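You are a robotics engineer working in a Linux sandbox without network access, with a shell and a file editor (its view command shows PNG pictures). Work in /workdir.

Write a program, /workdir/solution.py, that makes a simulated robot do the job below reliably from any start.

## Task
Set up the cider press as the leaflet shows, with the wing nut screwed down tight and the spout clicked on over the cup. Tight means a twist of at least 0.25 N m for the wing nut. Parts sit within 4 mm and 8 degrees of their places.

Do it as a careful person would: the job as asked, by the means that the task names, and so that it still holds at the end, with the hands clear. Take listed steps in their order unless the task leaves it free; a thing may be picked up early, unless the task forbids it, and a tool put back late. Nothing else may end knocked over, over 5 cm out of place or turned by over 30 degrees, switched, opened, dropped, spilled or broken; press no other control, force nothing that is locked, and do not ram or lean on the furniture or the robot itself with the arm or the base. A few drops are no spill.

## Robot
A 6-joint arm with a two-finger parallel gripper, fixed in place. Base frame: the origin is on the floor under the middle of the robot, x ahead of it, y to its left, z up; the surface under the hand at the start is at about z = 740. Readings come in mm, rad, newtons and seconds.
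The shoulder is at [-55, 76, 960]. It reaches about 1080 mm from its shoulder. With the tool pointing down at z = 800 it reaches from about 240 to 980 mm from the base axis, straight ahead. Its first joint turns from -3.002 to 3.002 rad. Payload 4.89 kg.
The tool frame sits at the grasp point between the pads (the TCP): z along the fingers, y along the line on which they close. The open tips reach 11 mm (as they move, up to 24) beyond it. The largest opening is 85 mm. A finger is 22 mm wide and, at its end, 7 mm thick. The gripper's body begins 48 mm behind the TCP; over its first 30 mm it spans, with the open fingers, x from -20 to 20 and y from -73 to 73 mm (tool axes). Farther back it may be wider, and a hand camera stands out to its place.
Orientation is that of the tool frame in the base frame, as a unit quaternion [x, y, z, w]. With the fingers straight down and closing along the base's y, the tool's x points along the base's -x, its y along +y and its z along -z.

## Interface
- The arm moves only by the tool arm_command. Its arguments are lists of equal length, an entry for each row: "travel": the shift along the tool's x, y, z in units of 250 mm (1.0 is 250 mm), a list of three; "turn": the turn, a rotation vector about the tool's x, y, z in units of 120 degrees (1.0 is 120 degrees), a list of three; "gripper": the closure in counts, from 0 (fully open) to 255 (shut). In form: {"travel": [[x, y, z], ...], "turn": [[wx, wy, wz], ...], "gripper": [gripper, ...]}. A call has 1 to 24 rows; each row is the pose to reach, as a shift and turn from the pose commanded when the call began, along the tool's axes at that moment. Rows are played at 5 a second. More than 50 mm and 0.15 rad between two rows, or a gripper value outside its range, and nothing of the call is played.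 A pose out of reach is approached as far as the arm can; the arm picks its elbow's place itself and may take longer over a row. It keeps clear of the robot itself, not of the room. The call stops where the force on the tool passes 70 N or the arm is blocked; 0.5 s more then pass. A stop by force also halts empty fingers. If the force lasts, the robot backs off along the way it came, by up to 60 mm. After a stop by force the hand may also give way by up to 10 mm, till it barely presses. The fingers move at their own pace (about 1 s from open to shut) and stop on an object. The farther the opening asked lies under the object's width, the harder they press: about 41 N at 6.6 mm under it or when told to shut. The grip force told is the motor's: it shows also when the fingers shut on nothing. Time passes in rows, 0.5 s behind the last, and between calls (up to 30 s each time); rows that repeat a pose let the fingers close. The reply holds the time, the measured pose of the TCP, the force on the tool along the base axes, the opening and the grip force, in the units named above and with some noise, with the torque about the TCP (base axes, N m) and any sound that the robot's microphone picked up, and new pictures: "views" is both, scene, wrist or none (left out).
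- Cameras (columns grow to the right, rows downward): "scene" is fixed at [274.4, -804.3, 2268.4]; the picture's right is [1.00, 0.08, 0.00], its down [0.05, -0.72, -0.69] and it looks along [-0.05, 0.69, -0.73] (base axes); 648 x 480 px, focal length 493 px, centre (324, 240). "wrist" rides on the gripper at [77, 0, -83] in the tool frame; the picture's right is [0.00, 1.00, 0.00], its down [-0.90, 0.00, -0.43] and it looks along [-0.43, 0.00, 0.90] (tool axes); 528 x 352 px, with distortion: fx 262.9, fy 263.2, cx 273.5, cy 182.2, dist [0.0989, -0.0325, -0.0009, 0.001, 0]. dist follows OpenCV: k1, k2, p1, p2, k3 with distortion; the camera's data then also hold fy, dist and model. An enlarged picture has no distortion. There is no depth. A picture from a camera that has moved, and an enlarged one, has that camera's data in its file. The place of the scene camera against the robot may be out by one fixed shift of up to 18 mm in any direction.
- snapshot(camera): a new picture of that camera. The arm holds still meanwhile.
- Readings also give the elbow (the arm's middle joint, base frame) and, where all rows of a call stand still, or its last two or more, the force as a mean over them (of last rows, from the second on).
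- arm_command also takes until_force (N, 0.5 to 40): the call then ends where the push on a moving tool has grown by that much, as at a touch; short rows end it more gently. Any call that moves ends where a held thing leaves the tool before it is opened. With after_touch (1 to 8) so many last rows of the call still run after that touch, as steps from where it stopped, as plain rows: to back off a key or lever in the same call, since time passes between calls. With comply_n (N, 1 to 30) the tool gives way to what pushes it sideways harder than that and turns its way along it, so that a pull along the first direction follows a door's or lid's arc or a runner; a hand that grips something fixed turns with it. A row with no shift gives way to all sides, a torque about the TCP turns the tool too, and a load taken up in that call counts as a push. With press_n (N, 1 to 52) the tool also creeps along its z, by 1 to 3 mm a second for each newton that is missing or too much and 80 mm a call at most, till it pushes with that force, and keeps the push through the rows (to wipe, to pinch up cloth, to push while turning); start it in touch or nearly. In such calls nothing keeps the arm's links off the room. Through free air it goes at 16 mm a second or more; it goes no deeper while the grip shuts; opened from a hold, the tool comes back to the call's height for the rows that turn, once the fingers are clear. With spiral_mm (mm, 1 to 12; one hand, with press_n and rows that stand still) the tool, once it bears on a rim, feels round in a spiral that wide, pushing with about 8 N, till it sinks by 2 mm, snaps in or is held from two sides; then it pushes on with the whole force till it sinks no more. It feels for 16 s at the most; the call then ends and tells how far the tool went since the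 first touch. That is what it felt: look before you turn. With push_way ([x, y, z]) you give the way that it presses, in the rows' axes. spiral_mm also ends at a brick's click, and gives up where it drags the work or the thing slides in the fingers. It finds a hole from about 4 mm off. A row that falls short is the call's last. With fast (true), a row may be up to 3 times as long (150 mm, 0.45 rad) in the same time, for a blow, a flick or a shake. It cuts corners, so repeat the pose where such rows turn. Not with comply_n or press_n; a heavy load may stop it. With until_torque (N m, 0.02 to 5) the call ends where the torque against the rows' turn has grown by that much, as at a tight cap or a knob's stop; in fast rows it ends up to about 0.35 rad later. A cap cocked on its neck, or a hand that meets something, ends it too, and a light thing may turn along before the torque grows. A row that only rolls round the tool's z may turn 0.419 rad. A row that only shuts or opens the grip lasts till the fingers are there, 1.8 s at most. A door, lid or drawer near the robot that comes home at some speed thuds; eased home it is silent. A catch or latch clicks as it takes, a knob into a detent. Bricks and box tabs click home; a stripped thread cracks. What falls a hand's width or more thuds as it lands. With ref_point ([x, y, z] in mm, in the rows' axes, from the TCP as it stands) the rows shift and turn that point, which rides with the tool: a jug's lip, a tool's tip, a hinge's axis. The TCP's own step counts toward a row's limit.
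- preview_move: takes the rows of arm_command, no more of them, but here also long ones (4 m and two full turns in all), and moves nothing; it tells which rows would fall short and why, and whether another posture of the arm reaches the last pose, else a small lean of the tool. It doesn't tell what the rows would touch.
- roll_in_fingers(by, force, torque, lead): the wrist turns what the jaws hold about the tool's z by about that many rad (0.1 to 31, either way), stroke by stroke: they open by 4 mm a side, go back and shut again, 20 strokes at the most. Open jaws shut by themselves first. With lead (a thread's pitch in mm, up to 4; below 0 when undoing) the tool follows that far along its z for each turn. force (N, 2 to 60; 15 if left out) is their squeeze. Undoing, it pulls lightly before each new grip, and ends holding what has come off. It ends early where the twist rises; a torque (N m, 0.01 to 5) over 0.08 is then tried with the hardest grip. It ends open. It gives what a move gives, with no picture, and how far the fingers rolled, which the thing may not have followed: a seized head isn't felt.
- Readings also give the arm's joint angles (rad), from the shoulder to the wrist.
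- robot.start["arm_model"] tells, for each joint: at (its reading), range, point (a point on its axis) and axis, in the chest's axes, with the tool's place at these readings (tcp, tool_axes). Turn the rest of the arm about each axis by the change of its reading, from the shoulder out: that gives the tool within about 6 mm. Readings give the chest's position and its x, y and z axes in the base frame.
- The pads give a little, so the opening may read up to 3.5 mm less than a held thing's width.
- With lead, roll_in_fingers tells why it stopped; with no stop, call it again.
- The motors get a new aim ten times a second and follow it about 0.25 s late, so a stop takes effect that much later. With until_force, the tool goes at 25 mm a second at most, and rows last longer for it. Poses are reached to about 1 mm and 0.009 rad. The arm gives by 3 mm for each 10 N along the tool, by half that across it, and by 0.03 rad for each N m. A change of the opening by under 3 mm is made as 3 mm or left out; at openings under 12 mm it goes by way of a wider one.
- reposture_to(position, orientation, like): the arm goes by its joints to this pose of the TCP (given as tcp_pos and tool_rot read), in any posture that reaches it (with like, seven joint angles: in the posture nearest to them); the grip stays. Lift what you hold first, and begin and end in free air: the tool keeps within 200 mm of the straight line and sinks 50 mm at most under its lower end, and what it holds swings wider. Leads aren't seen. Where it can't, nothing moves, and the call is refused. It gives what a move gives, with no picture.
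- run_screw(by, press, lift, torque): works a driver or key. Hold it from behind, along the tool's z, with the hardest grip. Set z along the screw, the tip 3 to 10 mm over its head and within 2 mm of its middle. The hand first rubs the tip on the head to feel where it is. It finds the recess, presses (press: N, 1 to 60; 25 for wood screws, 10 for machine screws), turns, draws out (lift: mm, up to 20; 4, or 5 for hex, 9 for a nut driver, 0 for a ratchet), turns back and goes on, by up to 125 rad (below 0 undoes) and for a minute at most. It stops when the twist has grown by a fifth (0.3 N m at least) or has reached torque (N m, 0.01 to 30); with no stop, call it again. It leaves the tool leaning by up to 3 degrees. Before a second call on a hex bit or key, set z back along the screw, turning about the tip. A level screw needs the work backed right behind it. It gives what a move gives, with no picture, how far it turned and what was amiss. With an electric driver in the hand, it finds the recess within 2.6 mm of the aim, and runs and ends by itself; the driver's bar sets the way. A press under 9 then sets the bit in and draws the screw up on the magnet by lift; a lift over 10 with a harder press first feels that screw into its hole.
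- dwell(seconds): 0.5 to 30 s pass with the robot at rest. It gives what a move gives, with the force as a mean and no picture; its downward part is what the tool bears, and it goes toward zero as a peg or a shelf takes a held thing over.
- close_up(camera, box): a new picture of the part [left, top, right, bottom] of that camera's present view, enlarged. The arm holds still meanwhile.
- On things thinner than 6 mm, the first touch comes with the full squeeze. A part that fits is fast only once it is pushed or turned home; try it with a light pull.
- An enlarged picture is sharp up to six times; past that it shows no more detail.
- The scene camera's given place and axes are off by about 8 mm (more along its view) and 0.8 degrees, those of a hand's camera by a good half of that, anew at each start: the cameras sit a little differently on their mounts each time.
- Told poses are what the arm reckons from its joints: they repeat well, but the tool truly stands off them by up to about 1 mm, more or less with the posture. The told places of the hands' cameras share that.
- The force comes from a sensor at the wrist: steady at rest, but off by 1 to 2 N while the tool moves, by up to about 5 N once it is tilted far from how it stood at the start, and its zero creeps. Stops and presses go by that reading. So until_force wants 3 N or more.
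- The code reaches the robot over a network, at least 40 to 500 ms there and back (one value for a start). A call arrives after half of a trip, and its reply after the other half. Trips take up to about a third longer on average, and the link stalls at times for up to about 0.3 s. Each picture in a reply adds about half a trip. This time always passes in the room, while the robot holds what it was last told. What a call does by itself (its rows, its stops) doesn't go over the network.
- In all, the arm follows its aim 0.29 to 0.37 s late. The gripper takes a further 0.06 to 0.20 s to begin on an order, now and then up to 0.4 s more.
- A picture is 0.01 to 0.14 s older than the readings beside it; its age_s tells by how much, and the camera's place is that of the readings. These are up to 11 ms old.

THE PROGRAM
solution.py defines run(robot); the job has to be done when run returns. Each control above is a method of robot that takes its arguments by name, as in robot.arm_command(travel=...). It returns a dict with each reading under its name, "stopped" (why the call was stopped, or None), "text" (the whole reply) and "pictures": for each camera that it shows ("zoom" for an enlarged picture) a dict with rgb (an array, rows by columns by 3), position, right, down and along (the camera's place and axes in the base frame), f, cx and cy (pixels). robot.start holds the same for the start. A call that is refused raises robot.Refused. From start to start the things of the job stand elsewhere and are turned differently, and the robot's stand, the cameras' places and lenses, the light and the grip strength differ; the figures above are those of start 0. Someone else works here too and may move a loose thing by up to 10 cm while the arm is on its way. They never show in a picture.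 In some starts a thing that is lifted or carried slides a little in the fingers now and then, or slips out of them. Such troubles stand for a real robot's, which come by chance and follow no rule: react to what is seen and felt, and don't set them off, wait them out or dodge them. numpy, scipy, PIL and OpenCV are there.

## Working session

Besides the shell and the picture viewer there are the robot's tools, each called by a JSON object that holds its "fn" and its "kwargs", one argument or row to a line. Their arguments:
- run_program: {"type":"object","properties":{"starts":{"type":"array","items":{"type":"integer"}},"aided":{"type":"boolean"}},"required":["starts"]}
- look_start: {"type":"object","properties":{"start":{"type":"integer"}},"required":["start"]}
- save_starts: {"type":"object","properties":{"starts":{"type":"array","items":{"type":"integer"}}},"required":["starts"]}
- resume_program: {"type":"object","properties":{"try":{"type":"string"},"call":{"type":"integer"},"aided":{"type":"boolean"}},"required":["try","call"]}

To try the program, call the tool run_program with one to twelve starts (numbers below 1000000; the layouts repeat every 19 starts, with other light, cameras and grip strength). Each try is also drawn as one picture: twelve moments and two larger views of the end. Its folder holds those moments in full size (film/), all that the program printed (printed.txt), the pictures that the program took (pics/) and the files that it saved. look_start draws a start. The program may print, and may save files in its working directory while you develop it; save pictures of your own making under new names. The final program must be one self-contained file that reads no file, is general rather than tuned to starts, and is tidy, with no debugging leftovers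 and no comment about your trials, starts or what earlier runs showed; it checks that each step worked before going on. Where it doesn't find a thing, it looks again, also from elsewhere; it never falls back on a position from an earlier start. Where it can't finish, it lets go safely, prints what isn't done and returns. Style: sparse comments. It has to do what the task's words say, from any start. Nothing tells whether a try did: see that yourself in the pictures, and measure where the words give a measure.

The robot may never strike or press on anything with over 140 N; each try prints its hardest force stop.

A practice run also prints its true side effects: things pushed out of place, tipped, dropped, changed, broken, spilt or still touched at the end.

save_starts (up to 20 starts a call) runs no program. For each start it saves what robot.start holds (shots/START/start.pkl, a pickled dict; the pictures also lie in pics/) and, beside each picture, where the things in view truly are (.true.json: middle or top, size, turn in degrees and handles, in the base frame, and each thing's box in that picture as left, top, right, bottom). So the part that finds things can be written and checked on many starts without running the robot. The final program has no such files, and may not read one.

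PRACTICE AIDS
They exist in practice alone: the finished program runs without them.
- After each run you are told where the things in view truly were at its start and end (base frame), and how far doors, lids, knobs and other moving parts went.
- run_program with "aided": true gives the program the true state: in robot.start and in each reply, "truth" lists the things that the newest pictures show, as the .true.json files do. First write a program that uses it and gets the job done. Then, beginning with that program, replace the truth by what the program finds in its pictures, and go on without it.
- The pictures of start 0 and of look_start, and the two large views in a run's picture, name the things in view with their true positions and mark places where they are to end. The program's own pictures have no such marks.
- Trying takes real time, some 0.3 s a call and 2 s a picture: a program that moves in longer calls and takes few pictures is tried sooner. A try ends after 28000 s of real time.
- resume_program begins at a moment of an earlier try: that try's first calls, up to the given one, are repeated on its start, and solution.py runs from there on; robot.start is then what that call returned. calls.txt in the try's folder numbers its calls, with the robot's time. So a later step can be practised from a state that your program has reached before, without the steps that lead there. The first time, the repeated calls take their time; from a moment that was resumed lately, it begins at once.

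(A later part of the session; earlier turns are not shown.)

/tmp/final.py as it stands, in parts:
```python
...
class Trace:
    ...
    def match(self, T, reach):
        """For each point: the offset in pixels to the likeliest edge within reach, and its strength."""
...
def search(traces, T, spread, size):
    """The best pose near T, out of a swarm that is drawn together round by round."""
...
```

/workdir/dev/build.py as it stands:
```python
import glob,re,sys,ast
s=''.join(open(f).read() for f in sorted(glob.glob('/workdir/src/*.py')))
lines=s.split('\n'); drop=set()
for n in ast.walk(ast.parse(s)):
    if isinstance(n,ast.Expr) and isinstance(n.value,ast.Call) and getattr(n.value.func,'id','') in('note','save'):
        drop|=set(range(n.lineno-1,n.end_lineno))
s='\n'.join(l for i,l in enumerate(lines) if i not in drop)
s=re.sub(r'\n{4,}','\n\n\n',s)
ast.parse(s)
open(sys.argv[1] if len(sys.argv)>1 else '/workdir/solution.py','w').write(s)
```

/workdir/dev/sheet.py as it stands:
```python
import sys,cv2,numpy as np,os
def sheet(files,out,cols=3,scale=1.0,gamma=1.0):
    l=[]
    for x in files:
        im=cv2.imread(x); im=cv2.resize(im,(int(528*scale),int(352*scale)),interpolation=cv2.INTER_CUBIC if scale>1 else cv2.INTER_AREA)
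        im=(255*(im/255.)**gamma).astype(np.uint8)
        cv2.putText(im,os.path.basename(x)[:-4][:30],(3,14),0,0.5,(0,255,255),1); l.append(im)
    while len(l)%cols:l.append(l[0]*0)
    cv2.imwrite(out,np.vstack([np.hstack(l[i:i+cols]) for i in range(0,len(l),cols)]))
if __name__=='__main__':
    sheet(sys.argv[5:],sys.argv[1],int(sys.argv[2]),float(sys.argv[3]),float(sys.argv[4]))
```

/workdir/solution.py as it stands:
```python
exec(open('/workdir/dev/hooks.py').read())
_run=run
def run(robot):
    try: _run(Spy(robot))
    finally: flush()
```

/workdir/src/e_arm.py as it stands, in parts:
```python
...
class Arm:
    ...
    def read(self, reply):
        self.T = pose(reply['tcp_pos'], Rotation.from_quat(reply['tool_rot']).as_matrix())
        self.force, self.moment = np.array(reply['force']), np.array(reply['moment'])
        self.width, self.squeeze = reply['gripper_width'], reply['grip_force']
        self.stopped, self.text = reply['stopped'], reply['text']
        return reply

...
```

{"fn": "run_program", "kwargs": {
  "starts": [1,3,8,9,10,11,12,13,14,15,16,17]
}}

```text
start 1: the program ran to its end; ended at 961 s after 497 calls; force stops 0; side effects: none; picture: runs/019_start1/film.png
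truly, at the start (base frame, mm): cider press stand middle [649.0, 282.0, 852.0], turned -45.0 degrees; drain plate middle [423.0, 379.0, 756.0], turned -52.0 degrees; apple pulp basket middle [435.0, 547.0, 783.0], turned -52.0 degrees; half board middle [853.0, 193.0, 760.0], turned -45.0 degrees; half board middle [949.0, 97.0, 760.0], turned -45.0 degrees; press block middle [725.0, 127.0, 757.0], turned 45.0 degrees; press block middle [729.0, 84.0, 757.0], turned -132.0 degrees; press block middle [813.0, 81.0, 757.0], turned -152.0 degrees; press block middle [827.0, 26.0, 757.0], turned 45.0 degrees; pressure plate middle [907.0, 9.0, 756.0], turned -45.0 degrees; cider cup middle [544.0, 473.0, 766.0], turned 115.0 degrees; wing nut middle [708.0, -16.0, 754.0], turned -33.0 degrees; juice spout middle [352.0, 471.0, 758.0], turned -135.0 degrees
truly, at the end (base frame, mm): cider press stand middle [649.0, 282.0, 852.0], turned -45.0 degrees; drain plate middle [673.0, 305.0, 818.0], turned -54.0 degrees; apple pulp basket middle [673.0, 305.0, 849.0], turned -45.0 degrees; half board middle [695.0, 327.0, 885.0], turned -45.0 degrees; half board middle [652.0, 284.0, 885.0], turned 135.0 degrees; press block middle [657.0, 288.0, 916.0], turned -45.0 degrees; press block middle [691.0, 322.0, 916.0], turned -44.0 degrees; press block middle [657.0, 322.0, 902.0], turned -135.0 degrees; press block middle [690.0, 288.0, 902.0], turned -135.0 degrees; pressure plate middle [674.0, 305.0, 937.0], turned 45.0 degrees; cider cup middle [586.0, 218.0, 774.0], turned 84.0 degrees; wing nut middle [673.0, 306.0, 961.0], turned -14.0 degrees; juice spout middle [604.0, 236.0, 816.0], turned -45.0 degrees; painted tray middle [836.0, 80.0, 747.0], turned -45.0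 degrees; painted tray middle [425.0, 470.0, 747.0], turned -52.0 degrees; cider press leaflet middle [891.0, 499.0, 873.0], turned -44.0 degrees
The cider press is set up.

start 3: the program ran to its end; ended at 631 s after 326 calls; force stops 0; side effects: none; picture: runs/019_start3/film.png
truly, at the start (base frame, mm): cider press stand middle [755.0, 246.0, 852.0], turned -45.0 degrees; drain plate middle [562.0, 343.0, 756.0], turned -45.0 degrees; apple pulp basket middle [553.0, 511.0, 783.0], turned -45.0 degrees; half board middle [959.0, 158.0, 760.0], turned -45.0 degrees; half board middle [1055.0, 61.0, 760.0], turned -45.0 degrees; press block middle [832.0, 92.0, 757.0], turned 45.0 degrees; press block middle [865.0, 58.0, 757.0], turned 45.0 degrees; press block middle [899.0, 24.0, 757.0], turned 45.0 degrees; press block middle [933.0, -10.0, 757.0], turned 45.0 degrees; pressure plate middle [1013.0, -26.0, 756.0], turned -45.0 degrees; cider cup middle [670.0, 423.0, 766.0], turned -45.0 degrees; wing nut middle [899.0, -127.0, 757.0], turned -11.0 degrees; juice spout middle [435.0, 473.0, 758.0], turned 145.0 degrees; painted tray middle [554.0, 434.0, 747.0], turned -45.0 degrees
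truly, at the end (base frame, mm): cider press stand middle [755.0, 246.0, 852.0], turned -45.0 degrees; drain plate middle [780.0, 271.0, 818.0], turned -61.0 degrees; apple pulp basket middle [781.0, 270.0, 849.0], turned -45.0 degrees; half board middle [801.0, 292.0, 885.0], turned -45.0 degrees; half board middle [758.0, 250.0, 885.0], turned 135.0 degrees; press block middle [828.0, 95.0, 760.0], turned 70.0 degrees; press block middle [798.0, 287.0, 916.0], turned 135.0 degrees; press block middle [763.0, 287.0, 902.0], turned 45.0 degrees; press block middle [797.0, 253.0, 902.0], turned 45.0 degrees; pressure plate middle [1013.0, -26.0, 756.0], turned -45.0 degrees; cider cup middle [670.0, 423.0, 766.0], turned -45.0 degrees; wing nut middle [899.0, -127.0, 757.0], turned -11.0 degrees; juice spout middle [435.0, 473.0, 758.0], turned 145.0 degrees; painted tray middle [943.0, 45.0, 747.0], turned -45.0 degrees
[122 p31] SLIP half board [333.82  36.43 238.29] stopped in row 5: the held thing left the tool; the commande
[169 p39] SLIP block [162.33 -89.63  56.52] stopped in row 6: the held thing left the tool; the commande
Stopped: the block is out of reach. Not done: block, pressure plate, wing nut, cup, spout

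start 8: the program ran to its end; ended at 886 s after 471 calls; force stops 0; side effects: none; picture: runs/019_start8/film.png
truly, at the start (base frame, mm): cider press stand middle [578.0, 211.0, 852.0], turned -45.0 degrees; drain plate middle [385.0, 308.0, 756.0], turned -45.0 degrees; apple pulp basket middle [377.0, 476.0, 783.0], turned -45.0 degrees; half board middle [782.0, 122.0, 760.0], turned -45.0 degrees; half board middle [879.0, 26.0, 760.0], turned -45.0 degrees; press block middle [655.0, 57.0, 757.0], turned 45.0 degrees; press block middle [689.0, 23.0, 757.0], turned 45.0 degrees; press block middle [758.0, 8.0, 757.0], turned 37.0 degrees; press block middle [757.0, -45.0, 757.0], turned 45.0 degrees; pressure plate middle [837.0, -62.0, 756.0], turned -45.0 degrees; cider cup middle [494.0, 387.0, 766.0], turned -45.0 degrees; wing nut middle [743.0, -181.0, 754.0], turned -66.0 degrees; painted tray middle [766.0, 9.0, 747.0], turned -45.0 degrees
truly, at the end (base frame, mm): cider press stand middle [578.0, 211.0, 852.0], turned -45.0 degrees; drain plate middle [603.0, 235.0, 818.0], turned -99.0 degrees; apple pulp basket middle [603.0, 234.0, 849.0], turned -45.0 degrees; half board middle [624.0, 256.0, 885.0], turned -45.0 degrees; half board middle [581.0, 213.0, 885.0], turned 135.0 degrees; press block middle [586.0, 217.0, 916.0], turned 135.0 degrees; press block middle [620.0, 217.0, 902.0], turned -135.0 degrees; press block middle [620.0, 251.0, 916.0], turned -44.0 degrees; press block middle [586.0, 251.0, 902.0], turned -135.0 degrees; pressure plate middle [603.0, 235.0, 937.0], turned 45.0 degrees; cider cup middle [516.0, 148.0, 774.0], turned -30.0 degrees; wing nut middle [602.0, 235.0, 961.0], turned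 -56.0 degrees; juice spout middle [533.0, 165.0, 816.0], turned -45.0 degrees; painted tray middle [766.0, 9.0, 747.0], turned -45.0 degrees; painted tray middle [377.0, 398.0, 747.0], turned -45.0 degrees
The cider press is set up.

start 9: the program ran to its end; ended at 956 s after 469 calls; force stops 0; side effects: none; picture: runs/019_start9/film.png
truly, at the start (base frame, mm): cider press stand middle [578.0, 352.0, 852.0], turned -45.0 degrees; drain plate middle [385.0, 449.0, 756.0], turned -45.0 degrees; apple pulp basket middle [377.0, 617.0, 783.0], turned -45.0 degrees; half board middle [782.0, 263.0, 760.0], turned -45.0 degrees; half board middle [879.0, 167.0, 760.0], turned -45.0 degrees; press block middle [655.0, 198.0, 757.0], turned 45.0 degrees; press block middle [689.0, 164.0, 757.0], turned 45.0 degrees; press block middle [723.0, 130.0, 757.0], turned 45.0 degrees; press block middle [757.0, 96.0, 757.0], turned 45.0 degrees; pressure plate middle [837.0, 80.0, 756.0], turned -45.0 degrees; cider cup middle [494.0, 529.0, 766.0], turned -45.0 degrees; wing nut middle [803.0, -48.0, 757.0], turned 125.0 degrees; juice spout middle [312.0, 510.0, 758.0], turned -76.0 degrees; painted tray middle [766.0, 151.0, 747.0], turned -45.0 degrees
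truly, at the end (base frame, mm): cider press stand middle [578.0, 352.0, 852.0], turned -45.0 degrees; drain plate middle [603.0, 377.0, 818.0], turned -75.0 degrees; apple pulp basket middle [603.0, 378.0, 849.0], turned -45.0 degrees; half board middle [625.0, 398.0, 885.0], turned -45.0 degrees; half board middle [581.0, 355.0, 885.0], turned 135.0 degrees; press block middle [586.0, 394.0, 902.0], turned 45.0 degrees; press block middle [620.0, 393.0, 916.0], turned -45.0 degrees; press block middle [586.0, 359.0, 916.0], turned -45.0 degrees; press block middle [620.0, 360.0, 902.0], turned 44.0 degrees; pressure plate middle [603.0, 377.0, 937.0], turned 45.0 degrees; cider cup middle [516.0, 290.0, 774.0], turned -91.0 degrees; wing nut middle [602.0, 376.0, 961.0], turned 179.0 degrees; juice spout middle [533.0, 307.0, 816.0], turned -45.0 degrees; painted tray middle [377.0, 539.0, 747.0], turned -45.0 degrees; painted tray middle [766.0, 151.0, 747.0], turned -45.0 degrees
The cider press is set up.

start 10: the program ran to its end; ended at 973 s after 468 calls; force stops 0; side effects: none; picture: runs/019_start10/film.png
truly, at the start (base frame, mm): cider press stand middle [614.0, 387.0, 852.0], turned -45.0 degrees; drain plate middle [421.0, 484.0, 756.0], turned -45.0 degrees; apple pulp basket middle [412.0, 653.0, 783.0], turned -45.0 degrees; half board middle [818.0, 299.0, 760.0], turned -45.0 degrees; half board middle [914.0, 203.0, 760.0], turned -45.0 degrees; press block middle [690.0, 233.0, 757.0], turned 45.0 degrees; press block middle [699.0, 177.0, 757.0], turned 48.0 degrees; press block middle [720.0, 41.0, 751.0], turned -35.0 degrees; press block middle [792.0, 132.0, 757.0], turned 45.0 degrees; pressure plate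 middle [872.0, 115.0, 756.0], turned -45.0 degrees; cider cup middle [529.0, 564.0, 766.0], turned -45.0 degrees; wing nut middle [809.0, -26.0, 754.0], turned -55.0 degrees; juice spout middle [324.0, 553.0, 758.0], turned -50.0 degrees; painted tray middle [801.0, 186.0, 747.0], turned -45.0 degrees
truly, at the end (base frame, mm): cider press stand middle [614.0, 387.0, 852.0], turned -45.0 degrees; drain plate middle [638.0, 412.0, 818.0], turned -45.0 degrees; apple pulp basket middle [638.0, 411.0, 849.0], turned -45.0 degrees; half board middle [660.0, 433.0, 885.0], turned -45.0 degrees; half board middle [617.0, 390.0, 885.0], turned 135.0 degrees; press block middle [622.0, 428.0, 902.0], turned 45.0 degrees; press block middle [622.0, 394.0, 916.0], turned 135.0 degrees; press block middle [656.0, 395.0, 902.0], turned 45.0 degrees; press block middle [656.0, 428.0, 916.0], turned -45.0 degrees; pressure plate middle [639.0, 411.0, 937.0], turned 45.0 degrees; cider cup middle [551.0, 325.0, 774.0], turned -90.0 degrees; wing nut middle [638.0, 411.0, 961.0], turned 3.0 degrees; juice spout middle [568.0, 342.0, 816.0], turned -45.0 degrees; painted tray middle [801.0, 186.0, 747.0], turned -45.0 degrees; painted tray middle [412.0, 575.0, 747.0], turned -45.0 degrees
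The cider press is set up.

start 11: the program ran to its end; ended at 1099 s after 535 calls; force stops 0; side effects: none; picture: runs/019_start11/film.png
truly, at the start (base frame, mm): cider press stand middle [649.0, 282.0, 852.0], turned -45.0 degrees; drain plate middle [456.0, 378.0, 756.0], turned -45.0 degrees; apple pulp basket middle [447.0, 547.0, 783.0], turned -45.0 degrees; half board middle [853.0, 193.0, 760.0], turned -45.0 degrees; half board middle [949.0, 97.0, 760.0], turned -45.0 degrees; press block middle [725.0, 127.0, 757.0], turned 45.0 degrees; press block middle [636.0, 71.0, 751.0], turned 119.0 degrees; press block middle [806.0, 71.0, 757.0], turned -146.0 degrees; press block middle [827.0, 26.0, 757.0], turned 45.0 degrees; pressure plate middle [907.0, 9.0, 756.0], turned -45.0 degrees; cider cup middle [564.0, 458.0, 766.0], turned -45.0 degrees; wing nut middle [837.0, -66.0, 760.0], turned -155.0 degrees; juice spout middle [314.0, 496.0, 758.0], turned -46.0 degrees; painted tray middle [448.0, 469.0, 747.0], turned -45.0 degrees
truly, at the end (base frame, mm): cider press stand middle [649.0, 282.0, 852.0], turned -45.0 degrees; drain plate middle [674.0, 306.0, 818.0], turned -45.0 degrees; apple pulp basket middle [674.0, 306.0, 849.0], turned -45.0 degrees; half board middle [695.0, 327.0, 885.0], turned -45.0 degrees; half board middle [652.0, 284.0, 885.0], turned 135.0 degrees; press block middle [691.0, 322.0, 916.0], turned 134.0 degrees; press block middle [657.0, 289.0, 916.0], turned -46.0 degrees; press block middle [691.0, 289.0, 902.0], turned -135.0 degrees; press block middle [657.0, 323.0, 902.0], turned 45.0 degrees; pressure plate middle [674.0, 306.0, 937.0], turned -51.0 degrees; cider cup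 middle [586.0, 219.0, 774.0], turned -59.0 degrees; wing nut middle [673.0, 306.0, 961.0], turned 152.0 degrees; juice spout middle [604.0, 236.0, 816.0], turned -45.0 degrees; painted tray middle [448.0, 469.0, 747.0], turned -45.0 degrees; painted tray middle [836.0, 80.0, 747.0], turned -45.0 degrees
[172 p39] SLIP block [307.02 -90.12  57.65] stopped in row 6: the held thing left the tool; the commande
[266 p57] SLIP pressure plate [374.94 -45.23 194.17] stopped in row 4: the held thing left the tool; the commande
[285 p60] SLIP pressure plate [106.11 -14.15 258.27] stopped in row 17: the held thing left the tool; the command
The cider press is set up.

start 12: the program ran to its end; ended at 1135 s after 485 calls; force stops 0; side effects: none; picture: runs/019_start12/film.png
truly, at the start (base frame, mm): cider press stand middle [614.0, 388.0, 852.0], turned -45.0 degrees; drain plate middle [420.0, 553.0, 756.0], turned -50.0 degrees; apple pulp basket middle [427.0, 722.0, 783.0], turned -50.0 degrees; half board middle [818.0, 292.0, 760.0], turned -45.0 degrees; half board middle [914.0, 196.0, 760.0], turned -45.0 degrees; press block middle [690.0, 226.0, 757.0], turned 45.0 degrees; press block middle [724.0, 192.0, 757.0], turned 45.0 degrees; press block middle [832.0, 192.0, 757.0], turned 135.0 degrees; press block middle [777.0, -30.0, 751.0], turned 164.0 degrees; pressure plate middle [872.0, 108.0, 756.0], turned -45.0 degrees; cider cup middle [526.0, 650.0, 766.0], turned 142.0 degrees; wing nut middle [807.0, 49.0, 760.0], turned -45.0 degrees; juice spout middle [314.0, 685.0, 758.0], turned 67.0 degrees
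truly, at the end (base frame, mm): cider press stand middle [614.0, 388.0, 852.0], turned -45.0 degrees; drain plate middle [638.0, 412.0, 818.0], turned -50.0 degrees; apple pulp basket middle [638.0, 413.0, 849.0], turned -45.0 degrees; half board middle [660.0, 433.0, 885.0], turned -45.0 degrees; half board middle [617.0, 391.0, 885.0], turned 135.0 degrees; press block middle [656.0, 429.0, 916.0], turned 135.0 degrees; press block middle [622.0, 430.0, 902.0], turned 45.0 degrees; press block middle [656.0, 396.0, 902.0], turned -135.0 degrees; press block middle [622.0, 396.0, 916.0], turned 135.0 degrees; pressure plate middle [639.0, 412.0, 937.0], turned 81.0 degrees; cider cup middle [551.0, 325.0, 774.0], turned 97.0 degrees; wing nut middle [638.0, 412.0, 961.0], turned -178.0 degrees; juice spout middle [568.0, 342.0, 816.0], turned -45.0 degrees; painted tray middle [801.0, 179.0, 747.0], turned -45.0 degrees
The cider press is set up.

start 13: the program ran to its end; ended at 931 s after 490 calls; force stops 0; side effects: none; picture: runs/019_start13/film.png
truly, at the start (base frame, mm): cider press stand middle [649.0, 423.0, 852.0], turned -45.0 degrees; drain plate middle [456.0, 520.0, 756.0], turned -45.0 degrees; apple pulp basket middle [447.0, 688.0, 783.0], turned -45.0 degrees; half board middle [853.0, 334.0, 760.0], turned -45.0 degrees; half board middle [949.0, 238.0, 760.0], turned -45.0 degrees; press block middle [725.0, 269.0, 757.0], turned 45.0 degrees; press block middle [738.0, 218.0, 757.0], turned 31.0 degrees; press block middle [793.0, 201.0, 757.0], turned 45.0 degrees; press block middle [827.0, 167.0, 757.0], turned 45.0 degrees; pressure plate middle [907.0, 151.0, 756.0], turned -45.0 degrees; cider cup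 middle [564.0, 600.0, 766.0], turned -45.0 degrees; wing nut middle [731.0, 99.0, 754.0], turned -73.0 degrees; juice spout middle [370.0, 628.0, 758.0], turned 135.0 degrees; painted tray middle [447.0, 610.0, 747.0], turned -45.0 degrees
truly, at the end (base frame, mm): cider press stand middle [649.0, 423.0, 852.0], turned -45.0 degrees; drain plate middle [673.0, 447.0, 818.0], turned -44.0 degrees; apple pulp basket middle [674.0, 447.0, 849.0], turned -45.0 degrees; half board middle [695.0, 468.0, 885.0], turned -45.0 degrees; half board middle [652.0, 425.0, 885.0], turned 135.0 degrees; press block middle [691.0, 464.0, 916.0], turned -45.0 degrees; press block middle [657.0, 430.0, 916.0], turned 135.0 degrees; press block middle [657.0, 464.0, 902.0], turned 45.0 degrees; press block middle [690.0, 431.0, 902.0], turned 45.0 degrees; pressure plate middle [674.0, 447.0, 937.0], turned 172.0 degrees; cider cup middle [587.0, 360.0, 774.0], turned -82.0 degrees; wing nut middle [673.0, 447.0, 961.0], turned -13.0 degrees; juice spout middle [603.0, 377.0, 816.0], turned -45.0 degrees; painted tray middle [448.0, 610.0, 747.0], turned -45.0 degrees; painted tray middle [836.0, 222.0, 747.0], turned -45.0 degrees; cider press leaflet middle [867.0, 650.0, 873.0], turned -46.0 degrees
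[250 p56] SLIP pressure plate [101.66 -11.41 258.02] stopped in row 14: the held thing left the tool; the command
The cider press is set up.

start 14: the program ran to its end; ended at 978 s after 470 calls; force stops 0; side effects: none; picture: runs/019_start14/film.png
truly, at the start (base frame, mm): cider press stand middle [649.0, 282.0, 852.0], turned -45.0 degrees; drain plate middle [429.0, 369.0, 756.0], turned -49.0 degrees; apple pulp basket middle [431.0, 537.0, 783.0], turned -49.0 degrees; half board middle [849.0, 187.0, 760.0], turned -44.0 degrees; half board middle [995.0, -3.0, 754.0], turned -135.0 degrees; press block middle [722.0, 120.0, 757.0], turned 46.0 degrees; press block middle [756.0, 87.0, 757.0], turned 46.0 degrees; press block middle [790.0, 53.0, 757.0], turned 46.0 degrees; press block middle [825.0, 20.0, 757.0], turned 46.0 degrees; pressure plate middle [905.0, 4.0, 756.0], turned -44.0 degrees; cider cup middle [534.0, 470.0, 766.0], turned 136.0 degrees; wing nut middle [978.0, 80.0, 760.0], turned -112.0 degrees; juice spout middle [374.0, 458.0, 758.0], turned -91.0 degrees
truly, at the end (base frame, mm): cider press stand middle [649.0, 282.0, 852.0], turned -45.0 degrees; drain plate middle [674.0, 306.0, 818.0], turned -33.0 degrees; apple pulp basket middle [674.0, 306.0, 849.0], turned -45.0 degrees; half board middle [695.0, 328.0, 885.0], turned -45.0 degrees; half board middle [652.0, 285.0, 885.0], turned 135.0 degrees; press block middle [657.0, 323.0, 902.0], turned 45.0 degrees; press block middle [657.0, 289.0, 916.0], turned 135.0 degrees; press block middle [691.0, 323.0, 916.0], turned -45.0 degrees; press block middle [691.0, 290.0, 902.0], turned 45.0 degrees; pressure plate middle [674.0, 306.0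, 937.0], turned 46.0 degrees; cider cup middle [587.0, 219.0, 774.0], turned 106.0 degrees; wing nut middle [673.0, 306.0, 961.0], turned -16.0 degrees; juice spout middle [603.0, 236.0, 816.0], turned -45.0 degrees; painted tray middle [833.0, 74.0, 747.0], turned -44.0 degrees; painted tray middle [426.0, 460.0, 747.0], turned -49.0 degrees; cider press leaflet middle [866.0, 516.0, 873.0], turned -47.0 degrees
The cider press is set up.

start 15: the program ran to its end; ended at 915 s after 475 calls; force stops 0; side effects: none; picture: runs/019_start15/film.png
truly, at the start (base frame, mm): cider press stand middle [614.0, 388.0, 852.0], turned -45.0 degrees; drain plate middle [421.0, 484.0, 756.0], turned -45.0 degrees; apple pulp basket middle [412.0, 653.0, 783.0], turned -45.0 degrees; half board middle [818.0, 299.0, 760.0], turned -45.0 degrees; half board middle [914.0, 203.0, 760.0], turned -45.0 degrees; press block middle [690.0, 233.0, 757.0], turned 45.0 degrees; press block middle [724.0, 200.0, 757.0], turned 45.0 degrees; press block middle [730.0, 144.0, 757.0], turned -132.0 degrees; press block middle [792.0, 132.0, 757.0], turned 45.0 degrees; pressure plate middle [889.0, 127.0, 756.0], turned -53.0 degrees; cider cup middle [529.0, 564.0, 766.0], turned -45.0 degrees; wing nut middle [817.0, -35.0, 754.0], turned -178.0 degrees; juice spout middle [262.0, 590.0, 758.0], turned -12.0 degrees; painted tray middle [801.0, 186.0, 747.0], turned -45.0 degrees
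truly, at the end (base frame, mm): cider press stand middle [614.0, 388.0, 852.0], turned -45.0 degrees; drain plate middle [638.0, 412.0, 818.0], turned -45.0 degrees; apple pulp basket middle [638.0, 413.0, 849.0], turned -45.0 degrees; half board middle [660.0, 434.0, 885.0], turned -45.0 degrees; half board middle [617.0, 391.0, 885.0], turned 135.0 degrees; press block middle [622.0, 430.0, 902.0], turned 45.0 degrees; press block middle [656.0, 429.0, 916.0], turned -45.0 degrees; press block middle [622.0, 395.0, 916.0], turned -45.0 degrees; press block middle [656.0, 395.0, 902.0], turned 45.0 degrees; pressure plate middle [639.0, 412.0, 937.0], turned 37.0 degrees; cider cup middle [551.0, 325.0, 774.0], turned -90.0 degrees; wing nut middle [638.0, 412.0, 961.0], turned 180.0 degrees; juice spout middle [568.0, 342.0, 816.0], turned -45.0 degrees; painted tray middle [801.0, 186.0, 747.0], turned -45.0 degrees; painted tray middle [412.0, 575.0, 747.0], turned -45.0 degrees
The cider press is set up.

start 16: the program ran to its end; ended at 1005 s after 530 calls; force stops 0; side effects: none; picture: runs/019_start16/film.png
truly, at the start (base frame, mm): cider press stand middle [578.0, 282.0, 852.0], turned -45.0 degrees; drain plate middle [385.0, 378.0, 756.0], turned -45.0 degrees; apple pulp basket middle [377.0, 547.0, 783.0], turned -45.0 degrees; half board middle [782.0, 193.0, 760.0], turned -45.0 degrees; half board middle [911.0, -26.0, 754.0], turned -145.0 degrees; press block middle [655.0, 127.0, 757.0], turned 45.0 degrees; press block middle [654.0, 76.0, 757.0], turned 39.0 degrees; press block middle [711.0, 28.0, 757.0], turned -131.0 degrees; press block middle [757.0, 26.0, 757.0], turned 45.0 degrees; pressure plate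 middle [837.0, 9.0, 756.0], turned -45.0 degrees; cider cup middle [493.0, 458.0, 766.0], turned -45.0 degrees; wing nut middle [771.0, -49.0, 760.0], turned -45.0 degrees; juice spout middle [291.0, 471.0, 758.0], turned -172.0 degrees; painted tray middle [766.0, 80.0, 747.0], turned -45.0 degrees
truly, at the end (base frame, mm): cider press stand middle [578.0, 282.0, 852.0], turned -45.0 degrees; drain plate middle [603.0, 306.0, 818.0], turned -71.0 degrees; apple pulp basket middle [604.0, 306.0, 849.0], turned -45.0 degrees; half board middle [625.0, 327.0, 885.0], turned -45.0 degrees; half board middle [582.0, 285.0, 885.0], turned 135.0 degrees; press block middle [587.0, 323.0, 902.0], turned 44.0 degrees; press block middle [585.0, 290.0, 916.0], turned -46.0 degrees; press block middle [620.0, 289.0, 902.0], turned 44.0 degrees; press block middle [620.0, 323.0, 916.0], turned 134.0 degrees; pressure plate middle [603.0, 306.0, 937.0], turned -120.0 degrees; cider cup middle [516.0, 219.0, 774.0], turned -10.0 degrees; wing nut middle [602.0, 306.0, 961.0], turned -70.0 degrees; juice spout middle [533.0, 236.0, 816.0], turned -45.0 degrees; painted tray middle [377.0, 469.0, 747.0], turned -45.0 degrees; painted tray middle [766.0, 80.0, 747.0], turned -45.0 degrees
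[92 p24] SLIP half board [206.12  47.17  60.05] stopped in row 6: the held thing left the tool; the commande
[170 p39] SLIP block [306.95 -88.33  57.3 ] stopped in row 6: the held thing left the tool; the commande
The cider press is set up.

start 17: the program ran to its end; ended at 929 s after 475 calls; force stops 0; side effects: none; picture: runs/019_start17/film.png
truly, at the start (base frame, mm): cider press stand middle [649.0, 211.0, 852.0], turned -45.0 degrees; drain plate middle [456.0, 308.0, 756.0], turned -45.0 degrees; apple pulp basket middle [448.0, 476.0, 783.0], turned -45.0 degrees; half board middle [853.0, 122.0, 760.0], turned -45.0 degrees; half board middle [949.0, 26.0, 760.0], turned -45.0 degrees; press block middle [725.0, 57.0, 757.0], turned 45.0 degrees; press block middle [759.0, 23.0, 757.0], turned 45.0 degrees; press block middle [740.0, -116.0, 751.0], turned -31.0 degrees; press block middle [827.0, -45.0, 757.0], turned 45.0 degrees; pressure plate middle [907.0, -62.0, 756.0], turned -45.0 degrees; cider cup middle [564.0, 387.0, 766.0], turned -45.0 degrees; wing nut middle [853.0, -124.0, 760.0], turned 163.0 degrees; juice spout middle [354.0, 420.0, 758.0], turned -128.0 degrees; painted tray middle [448.0, 398.0, 747.0], turned -45.0 degrees
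truly, at the end (base frame, mm): cider press stand middle [649.0, 211.0, 852.0], turned -45.0 degrees; drain plate middle [674.0, 235.0, 818.0], turned -15.0 degrees; apple pulp basket middle [674.0, 235.0, 849.0], turned -45.0 degrees; half board middle [695.0, 256.0, 885.0], turned -45.0 degrees; half board middle [652.0, 213.0, 885.0], turned 135.0 degrees; press block middle [691.0, 251.0, 916.0], turned -46.0 degrees; press block middle [690.0, 217.0, 902.0], turned 44.0 degrees; press block middle [656.0, 219.0, 916.0], turned 134.0 degrees; press block middle [657.0, 252.0, 902.0], turned -135.0 degrees; pressure plate middle [674.0, 235.0, 937.0], turned -120.0 degrees; cider cup middle [586.0, 148.0, 774.0], turned -44.0 degrees; wing nut middle [673.0, 235.0, 961.0], turned 144.0 degrees; juice spout middle [603.0, 165.0, 816.0], turned -45.0 degrees; painted tray middle [448.0, 398.0, 747.0], turned -45.0 degrees; painted tray middle [837.0, 9.0, 747.0], turned -45.0 degrees
The cider press is set up.
```

```bash
cd /workdir; python3 dev/build.py solution.py; cp solution.py dev/fallback1.py; sed -n '/SLIP block/,$p' runs/019_start3/notes.txt | cut -c1-170 | head -90; ls runs/019_start3/*.pkl
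```

```text
[169 p39] SLIP block [162.33 -89.63  56.52] stopped in row 6: the held thing left the tool; the commanded pose is now the measured one
[172 p39] CHECKPOINT slip172
[175 p40] found block [151.85 -91.96  16.98] 0.49
[176 p40] plan block 0.81
[179 p41] refit pressure plate 0.57 0.61 1.15 0.27 [ 0.27  0.06 -0.07]
[179 p41] refit block 0.78 0.8 0.78 0.54 [-0.9  -0.03 -0.57]
[179 p41] refit block 0.82 0.84 0.67 0.5 [-0.87 -0.25 -0.05]
[179 p41] refit block 0.7 0.74 1.56 0.91 [-1.1 -0.2  0.2]
[179 p41] plan block 0.76
[181 p42] refit block 0.81 0.81 0.4 0.19 [-0.15 -0.06  0.07]
[181 p42] refit block 0.75 0.76 0.49 0.1 [ 0.1   0.09 -0.1 ]
[186 p42] gripped 17.8 23.5 [0.5 0.3 0.9] [-0.19 -0.3  -0.2 ]
[187 p42] lifted 17.8 22.8 [0.1 0.5 0.7] [-0.1   0.05 -0.04]
[190 p43] held [-0.86 -0.08  0.02] [ 0.19  0.13 -0.47] [0.75 0.76 0.75]
[191 p44] stand [0.5  0.04 0.57] 0.15 0.55
[191 p44] off [-0.6  -0.77 -0.17] [ 0.36  0.12 -0.28]
[193 p44] lower 11.0 [-0.06 -0.32 10.56] [ 0.  -0.2  0.1] False
[194 p44] lower 3 [-0.36 -0.22  2.56] [ 0.  -0.5  0.2] False
[195 p44] lower -3 [-0.26 -0.22 -0.04] [-0.4 -0.3  1.1] True
[200 p45] seated block [-0.57 -0.83  0.75] [-0.32 -0.63 -0.09] 0.72 0.47
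[200 p45] CHECKPOINT s5
[201 p45] plan block 0.76
[204 p46] refit pressure plate 0.53 0.59 1.25 -0.48 [ 0.07  0.1  -0.11]
[204 p46] refit block 0.78 0.79 0.52 0.52 [ 0.11 -0.08  0.13]
[204 p46] refit block 0.27 0.28 10.74 0.55 [ 8.6  -0.89  0.07]
[204 p46] refit block 0.81 0.8 0.37 1.44 [ 0.15 -0.06  0.11]
[204 p46] plan block 0.76
[206 p47] refit block 0.85 0.85 0.45 0.2 [0.13 0.29 0.03]
[206 p47] refit block 0.8 0.81 0.44 0.62 [-0.17 -0.21  0.22]
[211 p47] gripped 17.8 23.8 [0.1 0.1 1.5] [0.25 0.22 0.6 ]
[212 p47] lifted 17.8 23.6 [-0.2  0.4  0.1] [-0.08 -0.01 -0.02]
[215 p48] held [ 0.03 -0.16  0.55] [ 0.21 -0.13 -0.48] [0.75 0.75 0.75]
[216 p49] stand [0.5  0.14 0.36] 0.0 0.52
[216 p49] off [ 0.12 -0.08  1.  ] [ 0.05  0.4  -0.49]
[218 p49] lower 11.0 [-0.28  0.12 11.06] [-0.2 -0.1 -0.1] False
[219 p49] lower 3 [0.22 0.02 2.66] [-0.1  0.3  0.4] False
[220 p49] lower -3 [0.12 0.02 0.16] [-0.1 -0.6  0.6] True
[225 p50] seated block [-0.37 -0.5   0.36] [-0.51 -0.26 -0.21] 0.71 0.47
[225 p50] CHECKPOINT s6
[226 p50] plan block 0.76
[230 p51] refit block 0.56 0.66 2.68 1.95 [ 0.3   0.93 -0.12]
[230 p51] plan block 0.45
[232 p52] refit block 0.72 0.75 1.09 1.55 [ 0.47 -0.5  -0.97]
[232 p52] refit block 0.66 0.67 0.57 1.55 [-0.02  0.02  0.06]
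[237 p52] gripped 17.8 24.0 [0.  0.6 1.3] [ 0.25 -0.33 -0.15]
[238 p52] lifted 17.8 24.3 [0.1 0.4 0.1] [-0.08  0.01 -0.05]
[241 p53] held [ 0.11 -0.38 -0.09] [-0.06  0.35  0.08] [0.79 0.78 0.79]
[242 p54] stand [ 0.39 -0.12  0.37] 0.07 0.55
[242 p54] off [ 0.52  0.   -0.75] [-0.39 -0.18  0.33]
[244 p54] lower 11.0 [ 0.26  0.52 11.73] [0.4 0.6 0.3] False
[245 p54] lower 3 [ 0.06 -0.28  3.63] [0.2 0.5 0.2] False
[246 p54] lower -3 [ 0.26 -0.38  0.83] [0.3 0.3 1.1] True
[251 p55] seated block [ 0.14 -0.06  1.07] [-0.14  0.16  0.14] 0.75 0.56
[251 p55] CHECKPOINT s7
[258 p59] found block [148.55 -94.6   16.94] 0.44
[259 p59] plan block 0.76
[263 p60] refit block 0.43 0.5 9.61 -0.58 [ 2.9  -1.12  0.05]
[263 p60] plan block 0.47
[266 p61] refit block 0.3 0.4 8.17 -0.62 [ 0.54 -1.07  0.46]
[268 p62] found block [151.16 -93.15  17.16] 0.55
[269 p62] plan block 0.46
[271 p63] refit block 0.46 0.41 9.49 0.32 [-0.2  -0.16 -0.16]
[271 p63] plan block 0.45
[273 p64] refit block 0.4 0.41 7.08 -2.72 [ 0.07 -0.3   0.05]
[283 p69] found block [ 302.04 -181.37   11.22] 0.53
[284 p69] plan block 1.34
[287 p70] refit pressure plate 0.57 0.64 1.94 -1.09 [-1.2   0.58  0.45]
[287 p70] refit wing nut 0.38 0.59 9.93 0.59 [ 1.42 -0.2  -0.05]
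[287 p70] refit block 0.26 0.3 4.72 2.02 [-0.24 -1.88 -0.1 ]
[297 p75] found block [-249.96 -177.94   10.98] 0.51
[298 p75] plan block 0.73
[301 p76] refit block 0.25 0.29 0.88 3.93 [-0.93 -0.35  0.04]
[303 p77] found block [-244.56 -181.11   10.98] 0.45
[304 p77] plan block 1.19
[306 p78] refit block 0.24 0.28 2.01 3.87 [1.38 1.47 0.03]
[308 p79] found block [-235.   -181.13   11.01] 0.47
[309 p79] plan block 1.19
[311 p80] refit block 0.24 0.41 4.5 1.68 [0.11 2.25 0.1 ]
[324 p87] found block [530.06  25.19  11.57] 0.38
[325 p87] plan block inf
runs/019_start3/s1.pkl
runs/019_start3/s2.pkl
runs/019_start3/s3.pkl
runs/019_start3/s4.pkl
runs/019_start3/s5.pkl
runs/019_start3/s6.pkl
runs/019_start3/s7.pkl
runs/019_start3/slip125.pkl
runs/019_start3/slip172.pkl
```

{"fn": "run_program", "kwargs": {
  "starts": [18]
}}

```text
start 18: the program ran to its end; ended at 1048 s after 479 calls; force stops 0; side effects: none; picture: runs/020_start18/film.png
truly, at the start (base frame, mm): cider press stand middle [649.0, 211.0, 852.0], turned -45.0 degrees; drain plate middle [456.0, 308.0, 756.0], turned -45.0 degrees; apple pulp basket middle [447.0, 476.0, 783.0], turned -45.0 degrees; half board middle [853.0, 122.0, 760.0], turned -45.0 degrees; half board middle [949.0, 26.0, 760.0], turned -45.0 degrees; press block middle [725.0, 57.0, 757.0], turned 45.0 degrees; press block middle [759.0, 23.0, 757.0], turned 45.0 degrees; press block middle [793.0, -11.0, 757.0], turned 45.0 degrees; press block middle [827.0, -45.0, 757.0], turned 45.0 degrees; pressure plate middle [890.0, -75.0, 756.0], turned 51.0 degrees; cider cup middle [564.0, 388.0, 766.0], turned -45.0 degrees; wing nut middle [841.0, -120.0, 760.0], turned -45.0 degrees; juice spout middle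 [361.0, 426.0, 758.0], turned -162.0 degrees; painted tray middle [837.0, 9.0, 747.0], turned -45.0 degrees
truly, at the end (base frame, mm): cider press stand middle [649.0, 211.0, 852.0], turned -45.0 degrees; drain plate middle [673.0, 235.0, 818.0], turned -16.0 degrees; apple pulp basket middle [674.0, 235.0, 849.0], turned -45.0 degrees; half board middle [695.0, 256.0, 885.0], turned -45.0 degrees; half board middle [652.0, 213.0, 885.0], turned 135.0 degrees; press block middle [657.0, 217.0, 916.0], turned -45.0 degrees; press block middle [691.0, 217.0, 902.0], turned 45.0 degrees; press block middle [657.0, 251.0, 902.0], turned -135.0 degrees; press block middle [691.0, 251.0, 916.0], turned -44.0 degrees; pressure plate middle [674.0, 234.0, 937.0], turned 141.0 degrees; cider cup middle [586.0, 147.0, 774.0], turned -75.0 degrees; wing nut middle [673.0, 235.0, 961.0], turned -15.0 degrees; juice spout middle [604.0, 165.0, 816.0], turned -45.0 degrees; painted tray middle [448.0, 398.0, 747.0], turned -45.0 degrees; painted tray middle [837.0, 9.0, 747.0], turned -45.0 degrees
The cider press is set up.
```

```bash
cd /workdir; python3 dev/sheet.py /tmp/a.png 3 0.8 0.8 runs/019_start3/fit_040.jpg runs/019_start3/fit_060.jpg runs/019_start3/fit_061.jpg runs/019_start3/fit_062.jpg runs/019_start3/fit_063.jpg runs/019_start3/fit_064.jpg; grep -h -A3 "SLIP" runs/019_*/notes.txt | grep -v CHECK | cut -c1-90
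```

```text
[172 p39] SLIP block [307.02 -90.12  57.65] stopped in row 6: the held thing left the tool
[178 p40] found block [306.78 -90.76  17.46] 0.7
[179 p40] plan block 0.89
--
[266 p57] SLIP pressure plate [374.94 -45.23 194.17] stopped in row 4: the held thing left
[272 p58] found pressure plate [375.42 -48.54  15.71] 0.76
[273 p58] plan pressure plate -0.18
--
[285 p60] SLIP pressure plate [106.11 -14.15 258.27] stopped in row 17: the held thing lef
[291 p61] found pressure plate [147.67 -17.69  16.21] 0.5
[292 p61] plan pressure plate 0.42
--
[250 p56] SLIP pressure plate [101.66 -11.41 258.02] stopped in row 14: the held thing lef
[256 p57] found pressure plate [155.84 -18.86  16.45] 0.56
[257 p57] plan pressure plate -0.08
--
[92 p24] SLIP half board [206.12  47.17  60.05] stopped in row 6: the held thing left the 
[98 p25] found half board [216.45  36.97  20.51] 0.87
[99 p25] plan half board 0.47
--
[170 p39] SLIP block [306.95 -88.33  57.3 ] stopped in row 6: the held thing left the tool
[176 p40] found block [307.34 -84.2   17.4 ] 0.72
[177 p40] plan block 0.89
--
[122 p31] SLIP half board [333.82  36.43 238.29] stopped in row 5: the held thing left the
[128 p32] found half board [338.87  43.7   20.4 ] 0.65
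[129 p32] plan half board 1.0
--
[169 p39] SLIP block [162.33 -89.63  56.52] stopped in row 6: the held thing left the tool
[175 p40] found block [151.85 -91.96  16.98] 0.49
[176 p40] plan block 0.81
```

View /tmp/a.png

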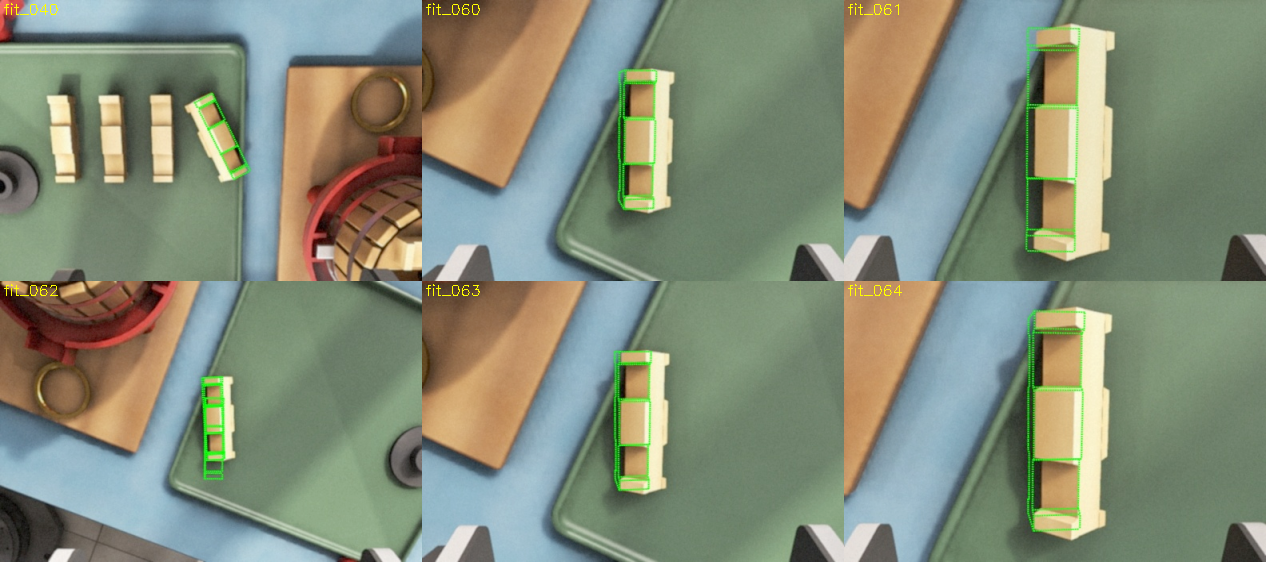

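```bash
cd /workdir; cat > dev/stats.py <<'E'
import sys,glob,re,collections,numpy as np
D=collections.defaultdict(list)
for f in sorted(sum([glob.glob(f'/workdir/runs/{p}_start*/notes.txt') for p in sys.argv[1:]],[])):
    L=open(f).read().split('\n'); run=f.split('/')[-2]
    for i,l in enumerate(L):
        m=re.match(r'\[\d+ p\d+\] (.*)',l)
        if not m: continue
        t=m[1]
        if t.startswith('gripped'):
            r=[re.search(r'refit ([a-z ]+) (\S+) (\S+)',x) for x in L[i-4:i]]
            if r[0] and r[2] and r[3]:
                for k,n in((0,'far'),(2,'near'),(3,'both')): D['refit %s %s'%(r[k][1],n)].append((max(float(r[k][2]),float(r[k][3])),run))
        elif t.startswith('found'): D['found '+re.match(r'found ([a-z ]+)',t)[1]].append((float(t.split()[-1]),run))
        elif t.startswith('stand'): D['stand'].append((float(t.split()[-1]),run))
        elif t.startswith('calibration'): D['calib'].append((float(t.split()[-1]),run))
        elif t.startswith('seated'): D['seated '+re.match(r'seated ([a-z ]+)',t)[1]].append((float(t.split()[-2]),run))
        elif t.startswith('held'): D['held'].append((max(map(float,t.split('[')[-1].strip(']').split())),run))
        elif t.startswith(('aside','touch','stopped','measured')): D['#'+t.split()[0]].append((0,run))
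for k in sorted(D):
    v=sorted(D[k]); x=[a for a,_ in v]
    if k[0]=='#': print(k,dict(collections.Counter(b for _,b in v)))
    else: print('%-28s n=%3d median %.2f  10%% %.2f low'%(k,len(x),np.median(x),np.percentile(x,10)),[(a,b[4:].replace('start','')) for a,b in v[:4]])
E
python3 dev/stats.py 019
```

```text
#aside {'019_start13': 1, '019_start16': 1, '019_start9': 1}
calib                        n= 60 median 0.67  10% 0.62 low [(0.43, '8'), (0.54, '9'), (0.6, '9'), (0.61, '3')]
found basket                 n= 12 median 0.67  10% 0.61 low [(0.54, '9'), (0.61, '3'), (0.66, '11'), (0.66, '13')]
found block                  n= 58 median 0.69  10% 0.52 low [(0.38, '3'), (0.44, '3'), (0.45, '3'), (0.47, '3')]
found cup                    n= 12 median 0.67  10% 0.61 low [(0.51, '9'), (0.61, '3'), (0.65, '12'), (0.66, '1')]
found drain plate            n= 12 median 0.82  10% 0.77 low [(0.72, '9'), (0.77, '3'), (0.79, '13'), (0.8, '11')]
found half board             n= 27 median 0.72  10% 0.60 low [(0.52, '9'), (0.55, '9'), (0.56, '3'), (0.62, '16')]
found pressure plate         n= 16 median 0.73  10% 0.60 low [(0.5, '11'), (0.56, '13'), (0.64, '3'), (0.71, '1')]
found spout                  n= 12 median 0.69  10% 0.63 low [(0.61, '13'), (0.63, '3'), (0.66, '11'), (0.67, '12')]
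found tray                   n= 24 median 0.54  10% 0.51 low [(0.5, '17'), (0.51, '1'), (0.51, '10'), (0.51, '16')]
found wing nut               n= 12 median 0.66  10% 0.52 low [(0.44, '9'), (0.51, '3'), (0.64, '1'), (0.65, '16')]
held                         n=161 median 0.77  10% 0.53 low [(0.42, '9'), (0.44, '9'), (0.47, '3'), (0.48, '3')]
refit basket both            n= 12 median 0.55  10% 0.51 low [(0.5, '3'), (0.51, '9'), (0.53, '1'), (0.53, '14')]
refit basket far             n= 12 median 0.64  10% 0.61 low [(0.57, '9'), (0.61, '3'), (0.62, '11'), (0.63, '16')]
refit basket near            n= 12 median 0.55  10% 0.51 low [(0.49, '9'), (0.51, '8'), (0.52, '3'), (0.53, '1')]
refit block both             n= 50 median 0.77  10% 0.67 low [(0.59, '9'), (0.61, '9'), (0.62, '3'), (0.65, '9')]
refit block far              n= 50 median 0.78  10% 0.72 low [(0.54, '9'), (0.65, '9'), (0.66, '3'), (0.68, '1')]
refit block near             n= 50 median 0.85  10% 0.75 low [(0.67, '9'), (0.67, '9'), (0.69, '9'), (0.72, '3')]
refit cup both               n= 11 median 0.74  10% 0.68 low [(0.62, '9'), (0.68, '14'), (0.68, '8'), (0.71, '13')]
refit cup far                n= 11 median 0.74  10% 0.69 low [(0.6, '9'), (0.69, '13'), (0.72, '11'), (0.72, '14')]
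refit cup near               n= 11 median 0.85  10% 0.83 low [(0.72, '9'), (0.83, '13'), (0.83, '8'), (0.84, '14')]
refit drain plate both       n= 12 median 0.67  10% 0.61 low [(0.6, '3'), (0.61, '14'), (0.62, '9'), (0.65, '1')]
refit drain plate far        n= 12 median 0.73  10% 0.70 low [(0.69, '9'), (0.7, '11'), (0.71, '8'), (0.72, '12')]
refit drain plate near       n= 12 median 0.68  10% 0.66 low [(0.63, '9'), (0.66, '3'), (0.67, '1'), (0.67, '11')]
refit half board both        n= 27 median 0.84  10% 0.78 low [(0.69, '9'), (0.74, '9'), (0.77, '3'), (0.78, '1')]
refit half board far         n= 27 median 0.86  10% 0.79 low [(0.72, '9'), (0.77, '9'), (0.79, '3'), (0.79, '3')]
refit half board near        n= 27 median 0.87  10% 0.82 low [(0.76, '9'), (0.78, '9'), (0.81, '3'), (0.82, '3')]
refit pressure plate both    n= 14 median 0.79  10% 0.75 low [(0.7, '9'), (0.74, '10'), (0.76, '1'), (0.77, '14')]
refit pressure plate far     n= 14 median 0.81  10% 0.79 low [(0.7, '9'), (0.79, '11'), (0.79, '13'), (0.79, '17')]
refit pressure plate near    n= 14 median 0.85  10% 0.82 low [(0.77, '9'), (0.82, '1'), (0.82, '13'), (0.82, '8')]
refit spout both             n= 11 median 0.74  10% 0.70 low [(0.68, '9'), (0.7, '12'), (0.73, '17'), (0.74, '10')]
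refit spout far              n= 11 median 0.74  10% 0.71 low [(0.7, '17'), (0.71, '12'), (0.73, '1'), (0.73, '15')]
refit spout near             n= 11 median 0.80  10% 0.77 low [(0.7, '9'), (0.77, '13'), (0.78, '11'), (0.8, '10')]
refit wing nut both          n= 11 median 0.81  10% 0.74 low [(0.65, '9'), (0.74, '1'), (0.77, '12'), (0.79, '13')]
refit wing nut far           n= 11 median 0.80  10% 0.75 low [(0.59, '9'), (0.75, '1'), (0.76, '13'), (0.77, '8')]
refit wing nut near          n= 11 median 0.87  10% 0.84 low [(0.78, '9'), (0.84, '13'), (0.86, '1'), (0.86, '8')]
seated basket                n= 12 median 0.66  10% 0.62 low [(0.61, '9'), (0.62, '11'), (0.64, '15'), (0.64, '3')]
seated block                 n= 47 median 0.78  10% 0.69 low [(0.52, '9'), (0.59, '9'), (0.64, '9'), (0.68, '1')]
seated cup                   n= 11 median 0.77  10% 0.75 low [(0.62, '9'), (0.75, '13'), (0.76, '14'), (0.77, '12')]
seated drain plate           n= 12 median 0.79  10% 0.77 low [(0.72, '9'), (0.77, '12'), (0.77, '13'), (0.77, '16')]
seated half board            n= 24 median 0.84  10% 0.77 low [(0.68, '9'), (0.74, '9'), (0.76, '3'), (0.78, '3')]
seated pressure plate        n= 11 median 0.73  10% 0.71 low [(0.63, '9'), (0.71, '1'), (0.71, '8'), (0.73, '12')]
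seated spout                 n= 11 median 0.77  10% 0.75 low [(0.69, '9'), (0.75, '1'), (0.76, '11'), (0.77, '14')]
seated wing nut              n= 11 median 0.85  10% 0.83 low [(0.7, '9'), (0.83, '11'), (0.83, '8'), (0.84, '1')]
stand                        n=161 median 0.60  10% 0.53 low [(0.47, '9'), (0.47, '9'), (0.48, '9'), (0.48, '9')]
```

```bash
cd /workdir; python3 dev/sheet.py /tmp/a.png 3 0.8 1 runs/019_start9/pics/003*zoom.png runs/018_start2/pics/003*zoom.png runs/019_start12/pics/003*zoom.png $(ls runs/019_start9/pics/*zoom.png | sed -n 10p) $(ls runs/018_start2/pics/*zoom.png | sed -n 10p) $(ls runs/019_start12/pics/*zoom.png | sed -n 10p); ls runs/019_start9/pics | head -5; grep -n calibration runs/019_start8/notes.txt runs/019_start9/notes.txt | cut -c1-80
```

```text
000_scene.json
000_scene.png
000_wrist.json
000_wrist.png
002_zoom.json
runs/019_start8/notes.txt:2:[4 p2] calibration view 0.68
runs/019_start8/notes.txt:3:[7 p3] calibration view 0.66
runs/019_start8/notes.txt:4:[9 p4] calibration view 0.69
runs/019_start8/notes.txt:5:[11 p5] calibration view 0.7
runs/019_start8/notes.txt:6:[15 p6] calibration view 0.43
runs/019_start9/notes.txt:2:[4 p2] calibration view 0.6
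runs/019_start9/notes.txt:3:[7 p3] calibration view 0.61
runs/019_start9/notes.txt:4:[9 p4] calibration view 0.54
runs/019_start9/notes.txt:5:[11 p5] calibration view 0.63
runs/019_start9/notes.txt:6:[15 p6] calibration view 0.62[ WARN:0@0.008] global loadsave.cpp:275 findDecoder imread_('runs/019_start9/pics/003*zoom.png'): can't open/read file: check file path/integrity
Traceback (most recent call last):
  File "/workdir/dev/sheet.py", line 11, in <module>
    sheet(sys.argv[5:],sys.argv[1],int(sys.argv[2]),float(sys.argv[3]),float(sys.argv[4]))
    ~~~~~^^^^^^^^^^^^^^^^^^^^^^^^^^^^^^^^^^^^^^^^^^^^^^^^^^^^^^^^^^^^^^^^^^^^^^^^^^^^^^^^^
  File "/workdir/dev/sheet.py", line 5, in sheet
    im=cv2.imread(x); im=cv2.resize(im,(int(528*scale),int(352*scale)),interpolation=cv2.INTER_CUBIC if scale>1 else cv2.INTER_AREA)
                         ~~~~~~~~~~^^^^^^^^^^^^^^^^^^^^^^^^^^^^^^^^^^^^^^^^^^^^^^^^^^^^^^^^^^^^^^^^^^^^^^^^^^^^^^^^^^^^^^^^^^^^^^^^^
cv2.error: OpenCV(4.12.0) /io/opencv/modules/imgproc/src/resize.cpp:4208: error: (-215:Assertion failed) !ssize.empty() in function 'resize'
```

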